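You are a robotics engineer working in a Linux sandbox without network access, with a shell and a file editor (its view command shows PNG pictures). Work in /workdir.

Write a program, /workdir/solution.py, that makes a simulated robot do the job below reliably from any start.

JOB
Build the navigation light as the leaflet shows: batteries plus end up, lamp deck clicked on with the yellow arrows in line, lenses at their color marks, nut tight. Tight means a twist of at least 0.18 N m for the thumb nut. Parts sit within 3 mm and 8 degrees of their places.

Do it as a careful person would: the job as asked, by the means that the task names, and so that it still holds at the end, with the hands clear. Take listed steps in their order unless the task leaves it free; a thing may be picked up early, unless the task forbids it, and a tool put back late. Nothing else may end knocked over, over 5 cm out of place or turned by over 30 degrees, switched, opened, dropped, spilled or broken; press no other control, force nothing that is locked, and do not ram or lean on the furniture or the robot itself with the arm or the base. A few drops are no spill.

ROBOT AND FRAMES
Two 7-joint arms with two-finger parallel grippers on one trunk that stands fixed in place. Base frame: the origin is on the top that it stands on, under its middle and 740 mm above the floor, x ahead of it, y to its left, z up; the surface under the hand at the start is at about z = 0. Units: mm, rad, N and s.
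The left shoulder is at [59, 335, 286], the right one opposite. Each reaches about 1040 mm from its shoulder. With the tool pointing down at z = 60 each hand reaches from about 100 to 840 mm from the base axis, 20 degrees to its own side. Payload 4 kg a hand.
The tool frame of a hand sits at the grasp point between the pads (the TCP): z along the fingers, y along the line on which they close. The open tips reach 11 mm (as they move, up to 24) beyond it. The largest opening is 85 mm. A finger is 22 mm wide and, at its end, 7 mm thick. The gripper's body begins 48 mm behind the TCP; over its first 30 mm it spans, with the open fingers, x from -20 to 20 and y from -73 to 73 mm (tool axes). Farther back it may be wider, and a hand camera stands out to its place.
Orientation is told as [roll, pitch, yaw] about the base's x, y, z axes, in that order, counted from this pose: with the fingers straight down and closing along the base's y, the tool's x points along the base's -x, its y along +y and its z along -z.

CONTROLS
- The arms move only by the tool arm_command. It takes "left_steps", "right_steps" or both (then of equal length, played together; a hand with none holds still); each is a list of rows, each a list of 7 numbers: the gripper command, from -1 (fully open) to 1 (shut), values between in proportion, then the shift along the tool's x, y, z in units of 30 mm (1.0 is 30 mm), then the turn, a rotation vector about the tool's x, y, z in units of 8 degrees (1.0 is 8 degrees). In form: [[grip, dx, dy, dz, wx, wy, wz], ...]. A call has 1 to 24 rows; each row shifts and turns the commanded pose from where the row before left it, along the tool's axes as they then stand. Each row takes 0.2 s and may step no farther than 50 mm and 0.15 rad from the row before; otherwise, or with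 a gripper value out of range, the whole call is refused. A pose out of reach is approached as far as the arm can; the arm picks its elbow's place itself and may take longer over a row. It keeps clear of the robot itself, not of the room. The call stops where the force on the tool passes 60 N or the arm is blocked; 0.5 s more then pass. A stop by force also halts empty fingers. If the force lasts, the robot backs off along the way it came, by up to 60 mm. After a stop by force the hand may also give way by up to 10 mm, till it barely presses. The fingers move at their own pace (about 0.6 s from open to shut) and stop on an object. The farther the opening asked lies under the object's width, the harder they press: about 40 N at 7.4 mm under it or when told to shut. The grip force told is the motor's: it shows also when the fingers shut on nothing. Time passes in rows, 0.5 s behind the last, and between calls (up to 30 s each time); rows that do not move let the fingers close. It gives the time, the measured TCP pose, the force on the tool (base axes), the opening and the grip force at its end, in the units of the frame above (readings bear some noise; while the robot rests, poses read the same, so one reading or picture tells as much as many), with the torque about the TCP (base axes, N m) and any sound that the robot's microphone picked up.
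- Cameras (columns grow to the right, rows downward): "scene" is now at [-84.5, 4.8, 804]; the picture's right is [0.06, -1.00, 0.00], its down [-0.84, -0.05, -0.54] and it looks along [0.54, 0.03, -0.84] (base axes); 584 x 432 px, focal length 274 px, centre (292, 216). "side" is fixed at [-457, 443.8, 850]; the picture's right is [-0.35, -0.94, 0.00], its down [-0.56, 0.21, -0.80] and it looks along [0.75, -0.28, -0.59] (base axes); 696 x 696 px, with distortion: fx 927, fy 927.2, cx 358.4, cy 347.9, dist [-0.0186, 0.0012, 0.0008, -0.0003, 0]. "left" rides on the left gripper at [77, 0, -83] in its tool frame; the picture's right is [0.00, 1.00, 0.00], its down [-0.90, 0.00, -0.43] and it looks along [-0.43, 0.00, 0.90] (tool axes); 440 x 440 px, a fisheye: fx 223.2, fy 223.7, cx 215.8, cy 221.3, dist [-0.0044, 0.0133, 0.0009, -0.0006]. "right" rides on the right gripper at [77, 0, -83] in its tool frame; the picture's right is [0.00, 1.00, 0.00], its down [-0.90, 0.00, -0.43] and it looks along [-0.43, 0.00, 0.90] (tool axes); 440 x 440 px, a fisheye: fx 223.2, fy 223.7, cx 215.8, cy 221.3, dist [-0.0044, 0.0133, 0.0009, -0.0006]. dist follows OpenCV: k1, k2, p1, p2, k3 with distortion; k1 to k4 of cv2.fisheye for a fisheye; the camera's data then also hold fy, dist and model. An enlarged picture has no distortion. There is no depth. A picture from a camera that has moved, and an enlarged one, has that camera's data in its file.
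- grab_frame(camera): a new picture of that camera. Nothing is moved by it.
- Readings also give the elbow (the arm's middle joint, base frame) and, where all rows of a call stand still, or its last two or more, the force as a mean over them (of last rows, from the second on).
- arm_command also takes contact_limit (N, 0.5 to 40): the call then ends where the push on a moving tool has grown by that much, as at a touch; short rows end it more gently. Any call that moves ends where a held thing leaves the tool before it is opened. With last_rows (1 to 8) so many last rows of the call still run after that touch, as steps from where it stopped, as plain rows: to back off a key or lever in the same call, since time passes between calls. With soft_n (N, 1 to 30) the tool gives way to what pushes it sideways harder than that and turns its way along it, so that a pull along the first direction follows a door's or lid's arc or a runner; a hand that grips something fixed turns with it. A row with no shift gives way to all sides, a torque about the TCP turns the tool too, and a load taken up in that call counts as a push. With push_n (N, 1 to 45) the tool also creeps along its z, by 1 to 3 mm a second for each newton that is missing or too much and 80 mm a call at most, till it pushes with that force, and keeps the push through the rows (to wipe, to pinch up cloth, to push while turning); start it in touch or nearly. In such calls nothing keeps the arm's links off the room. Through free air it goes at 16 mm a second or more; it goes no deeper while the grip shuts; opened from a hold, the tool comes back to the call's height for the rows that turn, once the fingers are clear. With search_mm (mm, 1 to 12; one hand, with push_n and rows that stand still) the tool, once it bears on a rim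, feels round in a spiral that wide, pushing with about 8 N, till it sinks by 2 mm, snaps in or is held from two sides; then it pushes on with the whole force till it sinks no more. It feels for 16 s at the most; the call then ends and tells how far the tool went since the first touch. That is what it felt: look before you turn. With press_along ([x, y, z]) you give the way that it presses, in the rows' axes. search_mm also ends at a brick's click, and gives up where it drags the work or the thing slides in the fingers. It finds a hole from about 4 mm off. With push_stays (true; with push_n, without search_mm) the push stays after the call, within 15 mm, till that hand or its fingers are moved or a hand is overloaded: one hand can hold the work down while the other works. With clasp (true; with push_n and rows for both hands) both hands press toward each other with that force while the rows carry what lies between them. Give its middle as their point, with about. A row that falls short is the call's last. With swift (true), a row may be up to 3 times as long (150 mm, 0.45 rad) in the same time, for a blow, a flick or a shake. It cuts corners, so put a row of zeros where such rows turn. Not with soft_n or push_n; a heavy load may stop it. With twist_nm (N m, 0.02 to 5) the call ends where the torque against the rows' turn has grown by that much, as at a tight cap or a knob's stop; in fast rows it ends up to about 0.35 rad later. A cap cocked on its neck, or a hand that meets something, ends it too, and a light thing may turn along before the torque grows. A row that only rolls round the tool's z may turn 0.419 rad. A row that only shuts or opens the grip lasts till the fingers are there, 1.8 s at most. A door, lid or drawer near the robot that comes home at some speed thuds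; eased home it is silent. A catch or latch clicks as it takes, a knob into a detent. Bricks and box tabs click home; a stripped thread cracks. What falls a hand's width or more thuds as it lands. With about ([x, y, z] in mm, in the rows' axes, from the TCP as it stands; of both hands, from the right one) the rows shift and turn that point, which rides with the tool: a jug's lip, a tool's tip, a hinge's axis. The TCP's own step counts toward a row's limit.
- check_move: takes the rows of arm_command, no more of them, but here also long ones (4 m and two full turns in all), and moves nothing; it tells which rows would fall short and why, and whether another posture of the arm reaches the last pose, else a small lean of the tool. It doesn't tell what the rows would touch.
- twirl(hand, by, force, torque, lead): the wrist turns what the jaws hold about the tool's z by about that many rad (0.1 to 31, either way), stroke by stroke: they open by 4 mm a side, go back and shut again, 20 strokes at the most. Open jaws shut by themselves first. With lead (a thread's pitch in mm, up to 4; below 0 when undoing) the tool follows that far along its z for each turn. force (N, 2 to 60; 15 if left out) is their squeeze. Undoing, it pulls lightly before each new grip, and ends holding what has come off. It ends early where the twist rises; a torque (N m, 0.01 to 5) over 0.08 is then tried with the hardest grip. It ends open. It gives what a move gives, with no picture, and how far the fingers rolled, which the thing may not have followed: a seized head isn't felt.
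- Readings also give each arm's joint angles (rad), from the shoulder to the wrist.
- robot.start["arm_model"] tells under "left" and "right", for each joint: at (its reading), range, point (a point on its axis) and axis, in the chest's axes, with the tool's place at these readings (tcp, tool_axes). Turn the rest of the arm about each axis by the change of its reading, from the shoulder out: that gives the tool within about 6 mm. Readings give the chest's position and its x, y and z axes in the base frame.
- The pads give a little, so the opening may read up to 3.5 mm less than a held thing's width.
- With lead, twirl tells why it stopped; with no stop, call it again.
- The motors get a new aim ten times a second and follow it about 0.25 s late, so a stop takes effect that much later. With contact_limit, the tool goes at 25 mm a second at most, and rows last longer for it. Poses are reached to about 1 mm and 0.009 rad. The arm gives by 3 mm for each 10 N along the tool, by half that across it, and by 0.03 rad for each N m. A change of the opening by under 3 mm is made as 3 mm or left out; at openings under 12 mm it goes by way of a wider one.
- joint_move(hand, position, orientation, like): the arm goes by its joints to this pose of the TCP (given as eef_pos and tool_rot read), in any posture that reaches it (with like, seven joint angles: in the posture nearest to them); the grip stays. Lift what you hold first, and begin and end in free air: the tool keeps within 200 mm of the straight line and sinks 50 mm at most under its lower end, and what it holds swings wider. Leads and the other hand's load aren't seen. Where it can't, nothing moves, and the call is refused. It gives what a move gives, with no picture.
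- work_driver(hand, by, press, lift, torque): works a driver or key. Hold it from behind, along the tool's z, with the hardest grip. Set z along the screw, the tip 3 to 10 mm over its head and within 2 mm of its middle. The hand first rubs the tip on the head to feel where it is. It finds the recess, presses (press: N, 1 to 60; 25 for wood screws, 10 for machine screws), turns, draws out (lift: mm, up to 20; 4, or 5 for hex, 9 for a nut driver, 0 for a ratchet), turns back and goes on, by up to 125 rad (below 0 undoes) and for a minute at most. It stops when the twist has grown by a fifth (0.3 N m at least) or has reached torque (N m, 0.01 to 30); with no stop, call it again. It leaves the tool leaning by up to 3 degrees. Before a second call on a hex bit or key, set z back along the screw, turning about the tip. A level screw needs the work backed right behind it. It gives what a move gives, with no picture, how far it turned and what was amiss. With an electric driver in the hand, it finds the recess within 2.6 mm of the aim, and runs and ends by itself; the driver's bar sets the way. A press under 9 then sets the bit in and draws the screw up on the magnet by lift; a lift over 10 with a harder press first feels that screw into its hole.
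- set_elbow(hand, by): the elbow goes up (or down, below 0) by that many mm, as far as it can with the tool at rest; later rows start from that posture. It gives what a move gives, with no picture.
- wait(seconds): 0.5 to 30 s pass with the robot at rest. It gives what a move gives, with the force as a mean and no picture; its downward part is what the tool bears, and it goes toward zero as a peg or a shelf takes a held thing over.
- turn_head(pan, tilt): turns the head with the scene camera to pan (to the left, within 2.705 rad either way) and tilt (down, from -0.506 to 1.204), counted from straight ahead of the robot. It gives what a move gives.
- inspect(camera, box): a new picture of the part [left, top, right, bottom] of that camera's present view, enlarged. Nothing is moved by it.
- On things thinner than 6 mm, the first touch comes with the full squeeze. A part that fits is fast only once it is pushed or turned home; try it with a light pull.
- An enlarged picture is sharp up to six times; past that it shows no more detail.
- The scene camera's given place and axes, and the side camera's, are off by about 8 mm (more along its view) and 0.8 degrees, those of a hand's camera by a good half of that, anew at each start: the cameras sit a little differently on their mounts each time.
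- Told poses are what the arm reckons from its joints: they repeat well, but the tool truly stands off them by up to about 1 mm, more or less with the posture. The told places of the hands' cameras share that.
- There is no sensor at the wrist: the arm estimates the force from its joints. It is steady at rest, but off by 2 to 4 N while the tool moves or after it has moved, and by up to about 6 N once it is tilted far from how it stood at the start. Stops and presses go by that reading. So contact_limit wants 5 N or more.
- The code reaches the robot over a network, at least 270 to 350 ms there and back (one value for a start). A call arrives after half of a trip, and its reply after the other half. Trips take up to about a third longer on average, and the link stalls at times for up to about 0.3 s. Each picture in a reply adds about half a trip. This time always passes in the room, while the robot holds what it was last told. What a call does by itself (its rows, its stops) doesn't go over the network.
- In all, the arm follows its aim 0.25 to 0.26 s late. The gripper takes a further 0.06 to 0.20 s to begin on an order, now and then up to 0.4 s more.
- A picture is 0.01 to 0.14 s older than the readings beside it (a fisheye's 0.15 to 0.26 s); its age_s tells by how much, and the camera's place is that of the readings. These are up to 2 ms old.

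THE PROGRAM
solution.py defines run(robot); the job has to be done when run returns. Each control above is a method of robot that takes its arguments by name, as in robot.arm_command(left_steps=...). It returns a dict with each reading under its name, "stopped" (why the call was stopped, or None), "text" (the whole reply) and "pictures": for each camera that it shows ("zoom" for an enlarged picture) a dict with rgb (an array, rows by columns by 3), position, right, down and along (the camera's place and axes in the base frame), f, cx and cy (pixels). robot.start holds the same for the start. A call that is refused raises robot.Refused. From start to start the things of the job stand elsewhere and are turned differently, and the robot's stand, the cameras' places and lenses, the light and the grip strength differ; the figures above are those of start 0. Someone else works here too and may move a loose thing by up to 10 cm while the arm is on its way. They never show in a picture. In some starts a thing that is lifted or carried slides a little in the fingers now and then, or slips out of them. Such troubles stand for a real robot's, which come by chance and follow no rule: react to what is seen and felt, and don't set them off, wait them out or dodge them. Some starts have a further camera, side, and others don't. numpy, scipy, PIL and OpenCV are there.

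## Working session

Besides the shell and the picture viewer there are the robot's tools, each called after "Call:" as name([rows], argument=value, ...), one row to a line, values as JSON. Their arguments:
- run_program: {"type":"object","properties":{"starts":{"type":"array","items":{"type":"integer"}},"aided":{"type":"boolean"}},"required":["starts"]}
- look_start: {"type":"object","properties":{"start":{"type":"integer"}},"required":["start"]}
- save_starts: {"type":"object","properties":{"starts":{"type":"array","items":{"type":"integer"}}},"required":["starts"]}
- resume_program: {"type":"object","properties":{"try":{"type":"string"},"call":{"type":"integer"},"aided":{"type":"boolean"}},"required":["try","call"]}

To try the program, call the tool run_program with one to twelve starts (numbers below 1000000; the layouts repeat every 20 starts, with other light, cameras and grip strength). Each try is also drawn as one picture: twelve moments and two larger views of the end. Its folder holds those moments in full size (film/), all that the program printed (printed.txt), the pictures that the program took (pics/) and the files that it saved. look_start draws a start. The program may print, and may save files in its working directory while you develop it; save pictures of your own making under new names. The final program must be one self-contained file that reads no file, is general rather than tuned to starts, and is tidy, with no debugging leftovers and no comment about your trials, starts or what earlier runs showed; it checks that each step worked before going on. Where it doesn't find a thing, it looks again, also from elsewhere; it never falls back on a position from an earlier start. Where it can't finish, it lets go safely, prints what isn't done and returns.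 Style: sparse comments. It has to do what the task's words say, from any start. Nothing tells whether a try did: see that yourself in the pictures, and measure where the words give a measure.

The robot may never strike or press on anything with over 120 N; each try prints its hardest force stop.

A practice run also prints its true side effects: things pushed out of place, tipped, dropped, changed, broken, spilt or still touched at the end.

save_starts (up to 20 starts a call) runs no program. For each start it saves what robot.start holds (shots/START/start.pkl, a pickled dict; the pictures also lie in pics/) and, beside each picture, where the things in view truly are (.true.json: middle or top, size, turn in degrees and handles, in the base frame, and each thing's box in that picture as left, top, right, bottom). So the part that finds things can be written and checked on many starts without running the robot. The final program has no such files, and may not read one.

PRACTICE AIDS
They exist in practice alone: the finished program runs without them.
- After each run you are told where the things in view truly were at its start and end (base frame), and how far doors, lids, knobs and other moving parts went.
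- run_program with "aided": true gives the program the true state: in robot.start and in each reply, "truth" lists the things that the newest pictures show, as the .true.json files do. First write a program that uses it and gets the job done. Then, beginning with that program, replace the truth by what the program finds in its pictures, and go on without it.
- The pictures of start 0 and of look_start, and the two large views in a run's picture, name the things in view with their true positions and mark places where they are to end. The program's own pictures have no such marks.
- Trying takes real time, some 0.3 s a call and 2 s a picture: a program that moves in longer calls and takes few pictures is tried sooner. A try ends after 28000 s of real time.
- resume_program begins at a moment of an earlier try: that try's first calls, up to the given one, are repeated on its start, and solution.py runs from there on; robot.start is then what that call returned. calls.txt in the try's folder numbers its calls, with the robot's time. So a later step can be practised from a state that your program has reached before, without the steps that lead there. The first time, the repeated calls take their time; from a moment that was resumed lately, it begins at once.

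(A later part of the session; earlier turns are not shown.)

```bash
cd /workdir; cat src/e_rig.py src/f_bench.py
```

```text
# ---------------------------------------------------------------- moving and looking

PARK = np.array([0, -0.1, 0, 1.15, 0, 1.3, 0])
LENS = shift(77, 0, -83) @ turn(y=-0.445) @ turn(z=np.pi / 2)


class Plan:
    def __init__(self, hand, index, cost, postures):
        self.hand, self.index, self.cost, self.postures = hand, index, cost, postures


class Rig:
    """The robot: its readings, its cameras and moves that keep clear of the room and the parts."""

    def __init__(self, robot):
        self.robot = robot
        self.state = dict(robot.start)
        chest = np.array(self.state["chest position"])
        self.arms = {hand: Arm(self.state["arm_model"][hand], chest) for hand in HANDS}
        self.room = Room()
        self.parts = []
        self.aim = {hand: self.pose(hand) for hand in HANDS}
        self.opening = {hand: 85.0 for hand in HANDS}
        self.frames = dict(robot.start["pictures"])
        self.mounts = {camera: np.eye(4) for camera in HANDS + ("scene",)}
        self.tints = {}
        self.heard = []

    def call(self, control, **arguments):
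        try:
            reply = getattr(self.robot, control)(**arguments)
        except self.robot.Refused as refusal:
            note("REFUSED", control, refusal)  # dbg
            raise Setback(f"{control} was refused: {refusal}")
        self.state.update(reply)
        self.heard += [line for line in reply["text"].splitlines() if line.startswith("heard")]
        note_call(self, control, arguments, reply)  # dbg
        for part in filter(None, map(self.held, HANDS)):
            before, part.pose = part.middle, self.pose(part.hand) @ part.in_hand
            if self.width(part.hand) < 1.5 or "left the tool" in (reply.get("stopped") or ""):
                self.aim[part.hand] = self.pose(part.hand)
                part.lose(part.middle + np.clip(before - part.middle, -70, 70))
                raise Setback(f"the {part.name} slipped out of the hand")
        return reply

    def pose(self, hand):
        pose = shift(*self.state[hand + "_eef_pos"])
        pose[:3, :3] = Rotation.from_euler("xyz", self.state[hand + "_tool_rot"]).as_matrix()
        return pose @ DOWN

    def joints(self, hand):
        return np.array(self.state[hand + "_joint angles"])

    def width(self, hand):
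        return self.state[hand + "_grip_width"]

    def held(self, hand):
        return next((part for part in self.parts if part.hand == hand), None)

    def rows(self, hand, rows, **options):
        """Plays rows of (shift, turn) in the tool's axes."""
        grip = float(np.clip(1 - self.opening[hand] / 42.5, -1, 1))
        steps = [[grip, *(row[:3] / 30).tolist(), *(row[3:] / (8 * DEG)).tolist()] for row in np.array(rows, float)]
        for first in range(0, len(steps), 24):
            reply = self.call("arm_command", **{hand + "_steps": steps[first:first + 24]}, **options)
            if reply["stopped"]:
                break
        for row in np.array(rows, float):
            self.aim[hand] = self.aim[hand] @ shift(*row[:3]) @ turn(*row[3:])
        distance, angle = difference(self.aim[hand], self.pose(hand))
        if reply["stopped"] or "push_n" in options or distance > 4 or angle > 0.04:
            self.aim[hand] = self.pose(hand)
        return reply

    def glide(self, hand, goal, step=30.0, **options):
        """Moves in a straight line; tells whether nothing stopped it."""
        rest = inverse(self.aim[hand]) @ goal
        spin = Rotation.from_matrix(rest[:3, :3]).as_rotvec()
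        count = int(max(np.linalg.norm(rest[:3, 3]) / step, np.linalg.norm(spin) / 0.1)) + 1
        rows = [np.r_[rest[:3, 3] / count @ turn(*spin * i / count)[:3, :3], spin / count] for i in range(count)]
        return not self.rows(hand, rows, **options)["stopped"]

    def grip(self, hand, opening):
        self.opening[hand] = opening
        self.rows(hand, [np.zeros(6)])
        return self.width(hand)

    def roll(self, hand, angle, step=0.4, **options):
        """Turns the tool about its own axis; tells whether nothing stopped it."""
        count = int(abs(angle) / step) + 1
        return not self.rows(hand, [(0, 0, 0, 0, 0, angle / count)] * count, **options)["stopped"]

    def body(self, hand, opening=None):
        part = self.held(hand)
        if opening is None:
            opening = self.width(hand)
        if part is None:
            return hand_balls(opening)
        return np.vstack([hand_balls(opening), part.shape.placed_balls(part.in_hand)])

    def gap(self, hand, q, body, skip=(), other=None):
        """The clearance of each posture. The other arm is taken as it stands, or as given."""
        centres, radii = self.arms[hand].balls(q, body)
        far = OTHER[hand]
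        far_q = self.joints(far) if other is None else other
        far_centres, far_radii = self.arms[far].balls(far_q[None], hand_balls(self.width(far)))
        fixed = np.vstack([self.room.trunk, self.arms[far].column, np.c_[far_centres[0], far_radii]])
        column = self.arms[hand].column
        gaps = [ball_gap(centres, radii, fixed[:, :3], fixed[:, 3]),
                ball_gap(centres[:, 14:], radii[14:], column[:, :3], column[:, 3]),
                ball_gap(centres[:, 21:], radii[21:], centres[:, :8], radii[:8]),
                self.room.gap(centres[:, 2:], radii[2:]) - 5,
                ((centres[..., 2] - radii) * np.where(radii > 12, 2, 30))[:, :16 + len(hand_balls(0))].min(1)]
        things = [part.balls for part in self.parts if part.pose is not None and not part.hand and part not in skip]
        if things:
            things = np.vstack(things)
            gaps.append(2 * ball_gap(centres[:, 14:], radii[14:], things[:, :3], things[:, 3]))
        return np.min(gaps, axis=0)

    def plans(self, hand, tracks, costs=0.0, opening=None, skip=(), other=None):
        """Rates tracks, which are equally long lists of tool poses; gives the feasible ones, the best first."""
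        arm, tracks = self.arms[hand], np.array(tracks)
        costs = np.broadcast_to(costs, len(tracks))
        body = self.body(hand, opening)
        if other is None:
            other = self.joints(OTHER[hand]) if self.held(OTHER[hand]) else PARK
        found = []
        for swivel in (0.0, 0.7, -0.7):
            extra = costs + 1.5 * abs(swivel)
            index = np.flatnonzero(extra < min([plan.cost for plan in found], default=np.inf))
            q, postures, worst = None, np.zeros(tracks.shape[:2] + (7,)), np.zeros(len(tracks))
            for k in reversed(range(tracks.shape[1])):
                if len(index) == 0:
                    break
                before = arm.seed(tracks[index, k], swivel) if q is None else q
                after, slack = arm.solve(tracks[index, k], before)
                good = slack > 0.04
                if q is not None:
                    good &= np.abs(after - before).max(1) < 2
                index, q, slack = index[good], after[good], slack[good]
                gap = np.concatenate([self.gap(hand, q[i:i + 64], body, skip, other) for i in range(0, len(q), 64)] or [[]])
                postures[index, k] = q
                worst[index] = np.maximum(worst[index], 2 * np.maximum(1 - slack / 0.25, 0) ** 2
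                                          + 3 * np.maximum(1 - gap / 30, 0) ** 2)
                index, q = index[gap > 0], q[gap > 0]
            for i in index:
                way = 0.2 * np.abs(postures[i, 0] - self.joints(hand)).max()
                found.append(Plan(hand, i, extra[i] + worst[i] + way, postures[i]))
        return sorted(found, key=lambda plan: plan.cost)

    def passable(self, hand, start, end, skip):
        q = start + np.linspace(0, 1, int(np.abs(end - start).max() / 0.04) + 3)[:, None] * (end - start)
        tcp = self.arms[hand].chain(q)[2][:, :3, 3]
        line = tcp[-1] - tcp[0]
        along = np.clip((tcp - tcp[0]) @ line / max(line @ line, 1), 0, 1)
        if np.linalg.norm(tcp - tcp[0] - along[:, None] * line, axis=1).max() > 170:
            return False
        lower_end = tcp[[0, -1], 2].min()
        if tcp[:, 2].min() < lower_end - (12 if lower_end < 220 else 35):
            return False
        gap = self.gap(hand, q, self.body(hand), skip)
        away = np.linalg.norm(tcp[:, None] - tcp[[0, -1]], axis=2)
        return bool(np.all(gap >= np.minimum(20, (gap[[0, -1]] - 3 + 0.1 * away).min(1))))

    def route(self, hand, goal, skip):
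        arm, start = self.arms[hand], self.joints(hand)
        if self.passable(hand, start, goal, skip):
            return [goal]
        stops = []
        for q in (start, goal, (start + goal) / 2):
            pose = arm.chain(q[None])[2][0]
            moved = np.array([shift(x, y, z) @ pose for x, y in ((0, 0), (70, 0), (-70, 0), (0, 70), (0, -70))
                              for z in (0, 60, 140, 260) if x or y or z])
            raised, slack = arm.solve(moved, np.tile(q, (len(moved), 1)))
            stops += list(raised[slack > 0.04])
            stops += [np.r_[swing, PARK[1:6], q[6]] for swing in (0, q[0] / 2, q[0])]
        stops = np.array(stops)
        nodes = np.vstack([start, goal, stops[self.gap(hand, stops, self.body(hand), skip) > 8]])
        length = np.abs(nodes[:, None] - nodes).max(2) + 0.4
        checked = set()
        for _ in range(400):
            cost, after = length[:, 1].copy(), np.ones(len(nodes), int)
            cost[1] = 0
            for _ in range(4):
                after, cost = np.argmin(length + cost, 1), np.r_[(length + cost).min(1)]
                cost[1] = 0
            if not np.isfinite(cost[0]):
                break
            path = [0]
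            while path[-1] != 1 and len(path) < 8:
                path.append(after[path[-1]])
            for a, b in zip(path, path[1:]):
                if (a, b) not in checked and not self.passable(hand, nodes[a], nodes[b], skip):
                    length[a, b] = length[b, a] = np.inf
                    break
                checked.add((a, b))
            else:
                return list(nodes[path[1:]])
        raise Setback(f"the {hand} arm finds no clear way")

    def travel(self, hand, goal, skip=()):
        """Goes to a posture by the joints."""
        for q in self.route(hand, goal, skip):
            pose = self.arms[hand].chain(q[None])[2][0]
            angles = Rotation.from_matrix((pose @ DOWN)[:3, :3]).as_euler("xyz")
            reply = self.call("joint_move", hand=hand, position=pose[:3, 3].tolist(), orientation=angles.tolist(),
                              like=q.tolist())
            self.aim[hand] = self.pose(hand)
            if reply["stopped"] or difference(pose, self.pose(hand))[0] > 10:
                raise Setback(f"the {hand} arm was stopped on its way")

    def park(self, hand):
        now = self.joints(hand)
        if np.abs(now - PARK)[:6].max() > 0.15:
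            self.travel(hand, np.r_[PARK[:6], np.clip(now[6], -2.0, 2.0)])

    def start(self, plan, skip=()):
        """Goes to the first pose of a plan, with the other arm out of the way unless it is at work."""
        if not self.held(OTHER[plan.hand]):
            self.park(OTHER[plan.hand])
        self.travel(plan.hand, plan.postures[0], skip)

    def picture(self, camera, centre, reach):
        """An enlarged picture of what lies within reach of centre."""
        frame = self.frames[camera]
        height, width = frame["rgb"].shape[:2]
        told = camera_pose(frame) if camera == "scene" else self.pose(camera) @ LENS
        x, y, z = apply(inverse(told @ self.mounts[camera]), centre)
        distance = np.linalg.norm([x, y, z])
        scale = 1 / z if camera == "scene" else np.arctan2(np.hypot(x, y), z) / max(np.hypot(x, y), 1e-6)
        half = np.clip(frame["f"] * np.arctan(reach / distance), height / 12 + 1, 0.26 * height)
        half = np.array([half * width / height, half])
        middle = np.clip(frame["f"] * scale * np.array([x, y]) + (frame["cx"], frame["cy"]), half, (width, height) - half)
        reply = self.call("inspect", camera=camera, box=[int(v) for v in np.r_[middle - half, middle + half]])
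        return self.view(camera, reply["pictures"]["zoom"])

    def view(self, camera, frame):
        if camera not in self.tints:
            self.tints[camera] = table_tint(frame["rgb"])
        bodies = [(TRUNK, np.eye(4))]
        if self.room.leaflet is not None:
            bodies.append((LEAFLET, self.room.leaflet @ turn(x=np.pi / 2)))
        if camera in HANDS:
            bodies.append((finger_solids(self.width(camera)), self.pose(camera)))
        view = View(frame, self.mounts[camera], self.tints[camera], bodies)
        view.camera = camera
        view.tag = f"{CALLS[0]:03d}_{camera}"  # dbg
        keep(self, view, frame)  # dbg
        return view


# ---------------------------------------------------------------- keeping track of the parts

MOUNT_SPREAD = np.array([5, 5, 5, 0.012, 0.012, 0.012])


class Part:
    """A loose thing. In a hand, in_hand is its pose in the tool frame and width the opening that it keeps."""

    def __init__(self, shape):
        self.shape, self.name = shape, shape.name
        self.pose = self.hand = self.in_hand = self.width = self.lost_near = None
        self.exact = False

    def lose(self, near):
        self.pose, self.hand, self.exact, self.lost_near = None, None, False, near

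    @property
    def middle(self):
        return apply(self.pose, self.shape.centre)

    @property
    def body(self):
        return self.shape.shown(self.pose), self.pose

    @property
    def balls(self):
        return self.shape.placed_balls(self.pose)

    @property
    def top(self):
        return apply(self.pose, self.shape.hull)[:, 2].max()


class Bench(Rig):
    """The robot with its map of the table."""

    def __init__(self, robot):
        super().__init__(robot)
        self.parts = [Part(shape) for shape in SHAPES for _ in range(shape.count)]
        self.base = next(part for part in self.parts if part.shape is BASE)

    def others(self, but=None):
        return [part for part in self.parts if part is not but and part.pose is not None]

    def bodies(self, but):
        """The parts that may hide, or stand behind, the one that is looked at."""
        return [part.body for part in self.others(but) if part.hand
                or (part.exact and np.linalg.norm(part.middle - but.middle) < 110 + part.shape.size)]

    def take_stock(self, views, wanted, lost=None):
        """Enters in the map those of the wanted parts that the views show, and gives them. The lost one may lie anyhow."""
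        found = [(score, shape, pose, view) for view in views for shape in dict.fromkeys(part.shape for part in wanted)
                 for score, pose in detect(view, shape, lost is not None and shape is lost.shape)]
        fixed = [part for part in self.others() if part not in wanted or (part is self.base and part.shape is not BASE)]
        seen = []
        for score, shape, pose, view in sorted(found, key=lambda item: -item[0]):
            eye, middle = view.pose[:3, 3], apply(pose, shape.centre)
            free = [part for part in wanted if part.shape is shape and part not in seen]
            outside = np.any(middle[:2] < self.room.low) or np.any(middle[:2] > self.room.high)
            if not free or score < (0.6 if outside else 0.47):
                continue
            known = [part for part in seen + fixed if part not in free]
            rays = unit(apply(pose, shape.hull[::5]) * 0.7 + middle * 0.3 - eye)
            if np.isfinite(cast([part.body for part in known], eye, rays)[0]).mean() > 0.55 or any(
                    np.linalg.norm((part.middle - middle)[:2]) < 0.4 * min(part.shape.size + shape.size, 100)
                    for part in known if not part.hand):
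                continue
            part = min(free, key=lambda part: 45 if part.pose is None else np.linalg.norm(part.middle - middle))
            note(f"   seen {shape.name} {score:.2f} {P4(pose)} was {P4(part.pose)}")  # dbg
            part.pose, part.exact = pose, False
            seen.append(part)
            self.room.admit(middle)
        show(views[len(views) // 3], seen, "stock")  # dbg
        return seen

    def survey(self, lost=None):
        """Looks over the table from the head."""
        for hand in HANDS:
            if not self.held(hand):
                self.park(hand)
        self.call("turn_head", pan=0.0, tilt=1.1)
        self.frames["scene"] = self.call("grab_frame", camera="scene")["pictures"]["scene"]
        if "scene" not in self.tints:
            self.picture("scene", (330, 0, 0), 250)
        if self.room.leaflet is None:
            self.room.leaflet = find_leaflet(self.view("scene", self.frames["scene"]))
            note("leaflet", P4(self.room.leaflet))  # dbg
        tiles = [(x, y, 0) for x in (110, 290, 490, 730) for y in (-400, -135, 135, 400)]
        return self.take_stock([self.picture("scene", tile, 150) for tile in tiles],
                               [part for part in self.parts if not part.hand], lost)

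    def correct_survey(self, offset):
        """Shifts what only the head has seen by the error of its camera."""
        move, told = shift(*offset[:2]), camera_pose(self.frames["scene"])
        self.mounts["scene"] = inverse(told) @ move @ told @ self.mounts["scene"]
        for part in self.others():
            if not part.exact:
                part.pose = move @ part.pose
        if self.room.leaflet is not None:
            self.room.leaflet = move @ self.room.leaflet

    def vantage(self, hand, point, height, yaws=circle(12), leans=(0, 25 * DEG), aside=50):
        """Plans for looking down at a point."""
        options = [(yaw, side, lean) for yaw in yaws for lean in leans for side in (circle(4) if lean else [0])]
        tracks = [[shift(*point) @ turn(z=yaw + side) @ turn(y=lean) @ turn(z=-side) @ DOWN @ shift(-aside, 0, -height)]
                  for yaw, side, lean in options]
        return self.plans(hand, tracks, np.array([8 * lean ** 2 for _, _, lean in options]))

    def idle(self, hand):
        return 0.8 * (np.abs(self.joints(OTHER[hand]) - PARK)[:6].max() > 0.15)

    def look_down(self, point, hands):
        """Brings a hand's camera high over a point; gives that hand, or None."""
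        for plan in sorted((plan for hand in hands for plan in self.vantage(hand, point, 250, aside=-10)[:2]),
                           key=lambda plan: plan.cost + self.idle(plan.hand)):
            try:
                self.start(plan)
            except Setback:
                continue
            return plan.hand
        return None

    def search(self, part):
        """Looks for a part: near its last place, then from the head, then all over the table."""
        if part.pose is not None:
            part.lose(part.middle)
        near = part.lost_near
        note("search", part.name, near)  # dbg
        hands = [hand for hand in HANDS if self.held(hand)] or HANDS
        places = [(x, y) for x in (300, 500, 110, 700) for y in (390, 130, -130, -390)]
        for place in [near] * (near is not None) + [None] + places:
            if place is None:
                self.survey(part)
            else:
                hand = self.look_down(np.r_[place[:2], 0], hands)
                if hand:
                    self.take_stock([self.picture(hand, np.r_[place[:2], 0], 190)], [part], part)
            if part.pose is not None:
                return
        raise Setback(f"the {part.name} is nowhere to be seen")

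    def measure(self, part, hand, margin=14):
        """Refines the place of a part that rests on the table from a close picture; gives that picture, or None."""
        shape, others = part.shape, self.bodies(part)
        view = self.picture(hand, part.middle, min(shape.size, 60) + margin)

        def refined(pose, reach=2.7):
            pose, quality = fit(shape.shown(pose), pose, [view], reach=reach, others=others, frame=shift(*apply(pose, shape.centre)))
            return rate(view, shape, pose, quality, others), pose

        guesses = [refined(part.pose)] + [refined(part.pose, 8)] * (not part.exact)
        if max(score for score, _ in guesses) < 0.72:
            guesses += [refined(part.pose, 12)] + [found for found in detect(view, shape, True, others)
                                                   if np.linalg.norm(apply(found[1], shape.centre) - part.middle) < 15 + margin]
        score, pose = max(guesses, key=lambda guess: guess[0])
        if shape in (NUT, LID) and abs(pose[2, 2]) > 0.9:
            score, pose = max(refined(pose), refined(shape.upturned(pose), 5.5), key=lambda guess: guess[0])
        if any(solid.mark for solid in shape.shown(pose)):
            spun = max((pose @ turn(z=spin) for spin in circle(60)), key=lambda spun: view.marks(shape, spun, others))
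            if view.marks(shape, spun, others) > max(view.marks(shape, pose, others), 0) + 0.4:
                score, pose = refined(spun)
            if not part.exact or difference(pose, part.pose)[0] > 4:
                score *= view.marks(shape, pose, others) > -0.3 or LENSES[0] in shape.pieces
        note(f"   measure {part.name} {score:.2f} {P4(pose)} was {P4(part.pose)} {TRUE(self, part)}")  # dbg
        if score > 0.5:
            part.pose, part.exact = pose, True
        show(view, [part], "measure", others)  # dbg
        return view if score > 0.5 else None

    def calibrate(self, hand):
        """Finds how the camera sits on its hand, from several views of the bare base; tells whether they agree."""
        base, views = self.base, []
        if base.pose is None:
            self.search(base)
        for yaw, height, aside in ((0, 190, 50), (80, 70, 10), (170, 60, 70), (260, 110, 20), (310, 150, 130)):
            yaws = (yaw + np.array([0, -25, 25, -50, 50])) * DEG
            plans = self.vantage(hand, base.middle, height, yaws, (0, 20 * DEG, 40 * DEG), aside)
            if not plans:
                continue
            self.start(plans[0])
            if views:
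                views.append(self.picture(hand, base.middle, 68))
                continue
            if not self.take_stock([self.picture(hand, base.middle, 150)], [base]):
                self.search(base)
                return False
            views.append(self.measure(base, hand))
            if views[0] is None:
                return False
        if len(views) < 3:
            return False
        pose, quality = fit(BASE.solids, base.pose, views, reach=12, mount_spread=MOUNT_SPREAD)
        fits = [fit(BASE.solids, pose, [view], reach=1.8) for view in views]
        note(f"calibrated {hand} q{quality:.2f} {P4(pose)} {[(round(difference(p, pose)[0], 2), round(q, 2)) for p, q in fits]} {views[0].mount[:3, 3]} {Rotation.from_matrix(views[0].mount[:3, :3]).as_rotvec() * 1000}".replace("np.float64", ""))  # dbg
        if any(difference(alone, pose)[0] > 1.2 or share < 0.6 * quality for alone, share in fits) or quality < 0.35:
            for view in views: base.pose = pose; show(view, [base], "cal")  # dbg
            return False
        self.mounts[hand], base.pose = views[0].mount, pose
        return True
```

```bash
cd /workdir; cat src/g_hands.py
```

```text
# ---------------------------------------------------------------- picking up and putting down

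STANDOFF = 85
TIGHT = np.array([2, 2, 0.4, 0.006, 0.012, 0.015])
LOOSE = np.array([5, 2, 5, 0.01, 0.2, 0.1])


class Grasp:
    """The tool's pose on a part: fingertips at a level, closing along y of place, leaning about their lower corner."""

    def __init__(self, level, width, lean=0, flip=False, cost=0.0, edge=7.0, place=np.eye(4)):
        self.width, self.opening, self.cost = width, min(width + 18, 84), cost + abs(lean) / 25
        corner = place @ shift(edge, 0, level + 3.5) @ turn(y=lean * DEG) @ shift(-7)
        self.pose = corner @ DOWN @ shift(z=3.5 - tip_reach(width)) @ turn(z=np.pi * flip)


def leaning(level, width, leans, **more):
    return [Grasp(level, width, lean, flip, **more) for lean in leans for flip in (False, True)]


def wall(radius, side, bearing=0):
    return turn(z=bearing * DEG) @ shift(radius) @ turn(z=side * np.pi / 2)


def building_grasps(shape):
    """The grasps in which a part is built in. A battery is held near the pads' edge, to clear its neighbours."""
    if shape is DECK:
        return [Grasp(50.8, 9, cost=0.4 * (1 + np.cos(spin)), place=turn(z=spin)) for spin in circle(18)]
    if shape in LENSES:
        return [Grasp(24, 5.5, cost=abs(bearing) / 25, place=wall(24.85, side, bearing))
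                for bearing in (0, -20, 20) for side in (-1, 1)]
    if shape is SEAL:
        return [Grasp(2.5, 7, place=wall(27.1, side)) for side in (-1, 1)]
    if shape is BATTERY:
        return leaning(35, 14, [0], place=shift(6))
    return [Grasp(*{LAMP: (7, 17.5), LID: (8.3, 22), NUT: (5.5, 25.5)}[shape])]


def shifting_grasps(shape):
    """The grasps in which a part is moved or turned over on the table."""
    if shape in LENSES:
        span = shape.solids[0].span
        chord, foot = 55.2 * np.sin(span), 24.45 * np.cos(span)
        return (building_grasps(shape) + [grasp for side in (-1, 1) for grasp in leaning(20, 7, (18, 35), place=wall(24.4, side))]
                + leaning(9, chord, (45,), edge=foot + 13.7, cost=1) + leaning(9, chord, (45,), edge=5 - foot, place=turn(z=np.pi), cost=1))
    if shape is SEAL:
        return [grasp for side in (-1, 1) for grasp in leaning(1.2, 7, (0, 6), place=wall(27.1, side))]
    if shape is BASE:
        return [grasp for spin in circle(12) for grasp in leaning(26, 50, (0, 15, 30), place=turn(z=spin))]
    upturned = shape.upturned(np.eye(4))
    return {BATTERY: leaning(30, 14, (0, 18, 33, 45)) + leaning(24, 14, (45,), place=upturned),
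            DECK: leaning(51, 9, (0, 20)) + leaning(10, 61, (30, 42, 54, 66, 78, 90), edge=-2),
            LAMP: leaning(2, 17.5, (0, 20, 35, 45)),
            LID: leaning(8.3, 22, (0, 15, 30), edge=5) + leaning(4, 63, (38, 46, 54), edge=3, place=upturned),
            NUT: leaning(2, 25.5, (0, 20, 35, 45), edge=4) + leaning(1, 25.5, (45,), edge=4, place=upturned)}[shape]


def rests(shape):
    """The poses in which a part may be let go, the most upright first. From the tipped ones it falls upright."""
    tipped = {DECK: [20], LID: [68, 74]}.get(shape, [])
    return sorted(shape.rests + [shape.resting(turn(y=pitch * DEG)) for pitch in tipped], key=tilt)


def twins(shape, pose):
    """A pose, and the upturned one if the part is the same that way."""
    return [pose, shape.upturned(pose)] if shape in (LAMP, *LENSES) and abs(pose[2, 2]) < 0.5 else [pose]


def spins(pose, free=True):
    """A pose, and if it is free to spin about its axis, the others that are as good."""
    if not free:
        return [pose]
    return [pose @ turn(z=heading(pose[2, :2]) * (abs(pose[2, 2]) < 0.9) + spin) for spin in circle(18)]


def spun_like(pose, like):
    relative = pose[:3, :3].T @ like[:3, :3]
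    return pose @ turn(z=np.arctan2(relative[1, 0] - relative[0, 1], relative[0, 0] + relative[1, 1]))


def is_round(shape, building):
    return shape in (BATTERY, SEAL, LAMP, LID, NUT) or (shape is DECK and not building)


class Move:
    """A way to take a part with one hand and bring it to a goal, on the light (building) or on the table."""

    def __init__(self, grasp, tool, pick, goal, cost, building):
        self.hand, self.grasp, self.tool, self.pick = pick.hand, grasp, tool, pick
        self.goal, self.cost, self.building = goal, cost, building


class Hands(Bench):
    """Takes parts from the table and sets them down."""

    def rise(self, part, pose):
        """How far a part is lifted from a pose to pass over the others."""
        hull = apply(pose, part.shape.hull)
        tops = [other.top for other in self.others(part) if np.linalg.norm((other.middle - hull.mean(0))[:2]) < 170]
        return max(max(tops + [50]) + 22 - hull[:, 2].min(), 25)

    def reachable(self, hand, tools, track, costs, opening, skip):
        usable = [i for i, tool in enumerate(tools) if tool[2, 2] < -0.25 and abs(tool[2, 1]) < 0.56]
        if not usable:
            return []
        costs = np.broadcast_to(costs, len(tools))[usable] + [3 * tools[i][2, 1] ** 2 for i in usable]
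        plans = self.plans(hand, [track(tools[i]) for i in usable], costs, opening, skip)
        for plan in plans:
            plan.index = usable[plan.index]
        return plans

    def picks(self, part, building):
        """The best way to each grasp, as {(hand, grasp): (tool pose, plan)}."""
        grasps = building_grasps(part.shape) if building else shifting_grasps(part.shape)
        poses = [pose for twin in twins(part.shape, part.pose) for pose in spins(twin, is_round(part.shape, building))]
        rise, best = self.rise(part, part.pose), {}
        for hand in HANDS:
            for opening in sorted({grasp.opening for grasp in grasps}):
                options = [(grasp, pose @ grasp.pose) for grasp in grasps if grasp.opening == opening for pose in poses]
                for plan in self.reachable(hand, [tool for _, tool in options],
                                           lambda tool: [tool @ shift(z=-STANDOFF), tool @ shift(z=-30), tool, shift(z=rise) @ tool],
                                           [grasp.cost + self.idle(hand) for grasp, _ in options], opening, [part]):
                    best.setdefault((hand, options[plan.index][0]), (options[plan.index][1], plan))
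        return best

    def landings(self, hand, part, width, options, building, costs=0.0):
        """Plans for options of (goal of the part, tool's pose on the part)."""
        rise = self.rise(part, options[0][0])

        def track(tool):
            if building:
                return [shift(z=rise) @ tool @ shift(-45 - min(part.shape.size, 32)), shift(z=rise) @ tool, tool]
            return [shift(z=rise) @ tool, tool, tool @ shift(z=-60)]

        return self.reachable(hand, [goal @ on_part for goal, on_part in options], track, costs, width + 8,
                              [part] + [self.base] * building)

    def free_to_spin(self, part, building):
        return is_round(part.shape, building) and not (building and part.shape is BATTERY)

    def best_move(self, part, picks, goals, building):
        moves = []
        for hand, width in dict.fromkeys((hand, grasp.width) for hand, grasp in picks):
            options = [(pose, grasp, goal) for picker, grasp in picks if (picker, grasp.width) == (hand, width)
                       for goal in goals for pose in spins(goal, self.free_to_spin(part, building))]
            costs = [picks[hand, grasp][1].cost for _, grasp, _ in options]
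            if min(costs) < min([move.cost for move in moves], default=np.inf):
                for plan in self.landings(hand, part, width, [(pose, grasp.pose) for pose, grasp, _ in options], building, costs)[:1]:
                    _, grasp, goal = options[plan.index]
                    moves.append(Move(grasp, *picks[hand, grasp], goal, plan.cost, building))
        return min(moves, key=lambda move: move.cost, default=None)

    def free_spots(self, part):
        """Places with room round them that both arms reach well, the best first."""
        spots = np.array([(x, y, 0) for x in range(220, 560, 15) for y in range(-300, 301, 15)], float)
        balls = np.vstack([other.balls for other in self.others(part)])
        room = (np.linalg.norm(spots[:, None, :2] - balls[:, :2], axis=2) - balls[:, 3]).min(1) - part.shape.size
        room = np.minimum(room, self.room.gap(spots[:, None] + (0, 0, 60), np.zeros(1)) - 90)
        merit = np.minimum(room, 60) - 0.15 * np.linalg.norm(spots - (340, 0, 0), axis=1)
        kept = []
        for i in np.argsort(-merit):
            if room[i] > 10 and all(np.linalg.norm(spots[i] - spot) > 60 for spot in kept):
                kept.append(spots[i])
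        return kept[:8]

    def table_goals(self, part, spot, rest):
        if part is self.base:
            return [shift(*spot) @ turn(z=heading(part.pose[:, 0]) + yaw) for yaw in (0, -0.3, 0.3)]
        return [shift(*spot) @ turn(z=yaw) @ rest for yaw in (circle(12) if part.shape in LENSES or 0.1 < tilt(rest) < 3 else [0])]

    def shifting_move(self, part):
        """A move that leaves the part upright, or nearer to it, on a free spot."""
        picks, spots = self.picks(part, False), self.free_spots(part)
        for rest in rests(part.shape):
            if tilt(rest) > tilt(part.pose) + 0.3:
                break
            moves = []
            for k, spot in enumerate(spots):
                move = self.best_move(part, picks, self.table_goals(part, spot, rest), False)
                if move:
                    move.cost += 0.4 * k
                    moves.append(move)
                    if len(moves) == 3:
                        break
            if moves:
                return min(moves, key=lambda move: move.cost)
        return None

    def pick(self, part, choose):
        """Looks at a part and takes it, by the move that choose gives."""
        for _ in range(7):
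            if part.pose is None:
                self.search(part)
            move = choose()
            if move is None:
                raise Setback(f"no hand reaches the {part.name}")
            hand, standoff = move.hand, move.tool @ shift(z=-STANDOFF)
            note(f"pick {part.name} {hand} {move.building} cost {move.cost:.2f} tool {P4(move.tool @ DOWN)} goal {P4(move.goal)}")  # dbg
            distance, angle = difference(standoff, self.pose(hand))
            if distance < 45 and angle < 0.5 and np.abs(move.pick.postures[0] - self.joints(hand)).max() < 0.6:
                self.opening[hand] = move.grasp.opening
                self.glide(hand, standoff)
            else:
                self.start(move.pick)
                self.grip(hand, move.grasp.opening)
            if not self.measure(part, hand, 26):
                self.search(part)
                continue
            planned = move.tool @ inverse(move.grasp.pose)
            part.pose = max(twins(part.shape, part.pose), key=lambda pose: pose[:3, 2] @ planned[:3, 2])
            if is_round(part.shape, move.building):
                part.pose = spun_like(part.pose, planned)
            tool = part.pose @ move.grasp.pose
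            distance, angle = difference(tool, move.tool)
            if distance < 14 and angle < 0.3:
                self.take(part, hand, tool, move.grasp)
                return move
        raise Setback(f"the {part.name} does not keep its place")

    def approach(self, hand, goal, way, **options):
        """Moves to a pose over the last stretch way, making up for what the arm lags across it."""
        if not self.glide(hand, shift(*-way) @ goal, step=18):
            return False
        lag = (self.pose(hand) - goal)[:3, 3]
        lag -= unit(way) * (lag @ unit(way))
        return self.glide(hand, shift(*-np.clip(lag, -1, 1)) @ goal, step=5, **options)

    def hover(self, hand, goal, tolerance):
        """Comes down to a pose, again if need be, till what the arm lags is made up for; tells whether the way was free."""
        aim = goal
        for _ in range(5):
            self.glide(hand, shift(z=6) @ aim, step=18)
            if not self.glide(hand, aim, step=3, contact_limit=9):
                return False
            miss = (goal - self.pose(hand))[:3, 3]
            if np.linalg.norm(miss[:2]) < tolerance:
                break
            aim = shift(*0.8 * np.clip(miss, -1.5, 1.5)) @ aim
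        return True

    def take(self, part, hand, tool, grasp):
        if not self.approach(hand, tool, 32 * tool[:3, 2], contact_limit=9) and difference(tool, self.pose(hand))[0] > 2:
            self.glide(hand, self.pose(hand) @ shift(z=-STANDOFF))
            raise Setback(f"the fingers met something over the {part.name}")
        width = self.grip(hand, 0.0)
        if abs(width - grasp.width + 0.7) > 3:
            self.grip(hand, grasp.opening)
            self.glide(hand, self.aim[hand] @ shift(z=-STANDOFF))
            raise Setback(f"the fingers missed the {part.name}")
        off_centre = (inverse(self.pose(hand)) @ tool)[1, 3]
        part.hand, part.width = hand, width
        part.in_hand = shift(y=-off_centre) @ inverse(self.pose(hand)) @ part.pose
        self.glide(hand, shift(z=self.rise(part, part.pose)) @ self.aim[hand], step=20)

    def check_grip(self, part):
        """Measures how a part sits in the fingers; tells whether it was made out."""
        hand, shape = part.hand, part.shape
        view, tool, others = self.picture(hand, part.middle, shape.size + 14), self.pose(hand), self.bodies(part)
        frame = tool @ shift(z=tip_reach(self.width(hand)) - 6)

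        def fitted(start, spread, reach, handicap):
            pose, quality = fit(shape.shown(start), start, [view], spread, reach, others, frame)
            note(f"   grip {part.name} q{quality:.2f} {REL(frame, part.pose, pose)} {TRUE(self, part) if not handicap else ''}")  # dbg
            return quality - handicap, pose

        guesses = [fitted(part.pose, TIGHT, 2.7, 0), fitted(part.pose, LOOSE, 5.5, 0.13)]
        if shape in (NUT, LID):
            guesses.append(fitted(shape.upturned(part.pose), TIGHT, 4, 0.1))
        if max(quality for quality, _ in guesses) < 0.4:
            guesses += [fitted(frame @ shift(z=slide) @ turn(y=pitch * DEG) @ inverse(frame) @ part.pose, LOOSE, 4, 0.2)
                        for slide in (0, 6) for pitch in (-24, -12, 0, 12, 24)]
        quality, pose = max(guesses, key=lambda guess: guess[0])
        if quality > 0.2:
            part.pose, part.in_hand = pose, inverse(tool) @ pose
        show(view, [part], "grip", others)  # dbg
        return quality > 0.2

    def carry(self, part, goal, building):
        """Brings a held part over its goal."""
        hand = part.hand
        options = [(pose, inverse(part.in_hand)) for pose in spins(goal, self.free_to_spin(part, building))]
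        part.hand = None
        plans = self.landings(hand, part, part.width, options, building)
        part.hand = hand
        if not plans:
            raise Setback(f"the {part.name} cannot be brought to its place")
        self.start(plans[0])

    def release(self, part, back=60.0):
        hand = part.hand
        part.hand = None
        self.grip(hand, np.clip(part.width + (7 if part.width < 20 else 14), 12.2, 85))
        self.glide(hand, self.aim[hand] @ shift(z=-back), step=15)

    def set_down(self, part, goal):
        hand = part.hand
        self.carry(part, goal, False)
        before = part.in_hand
        self.check_grip(part)
        if difference(before, part.in_hand)[1] > 0.1:
            self.carry(part, goal, False)
        if is_round(part.shape, False):
            goal = spun_like(goal, part.pose)
        tool = goal @ inverse(part.in_hand)
        self.glide(hand, shift(z=14) @ tool, step=18)
        self.glide(hand, shift(z=-1) @ tool, step=3, contact_limit=6)
        self.release(part)
        if not any(abs(tilt(goal) - tilt(rest)) < 0.1 for rest in part.shape.rests):
            foot = min(apply(goal, part.shape.hull), key=lambda point: point[2])
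            goal = shift(*foot[:2]) @ turn(z=heading(goal[:2, 2])) @ shift(-31)
        part.pose, part.exact = goal, False

    def put_aside(self, part):
        """Sets a held part down on a free spot, as upright as it can."""
        for goal in (goal for rest in rests(part.shape) for spot in self.free_spots(part)[:4]
                     for goal in self.table_goals(part, spot, rest)):
            try:
                return self.set_down(part, goal)
            except Setback:
                if not part.hand:
                    raise
        raise Setback(f"there is no place to put the {part.name}")

    def back_off(self, hand):
        """Lifts a hand, with what it holds, clear of the parts round it."""
        part, tool = self.held(hand), self.pose(hand)
        lowest = (apply(tool, self.body(hand)[:, :3])[:, 2] - self.body(hand)[:, 3]).min()
        tops = [other.top for other in self.others(part) if np.linalg.norm((other.middle - tool[:3, 3])[:2]) < 170]
        if lowest < max(tops + [50]) + 12:
            self.aim[hand] = tool
            self.glide(hand, shift(z=max(tops + [50]) + 22 - lowest) @ tool, step=12)
```

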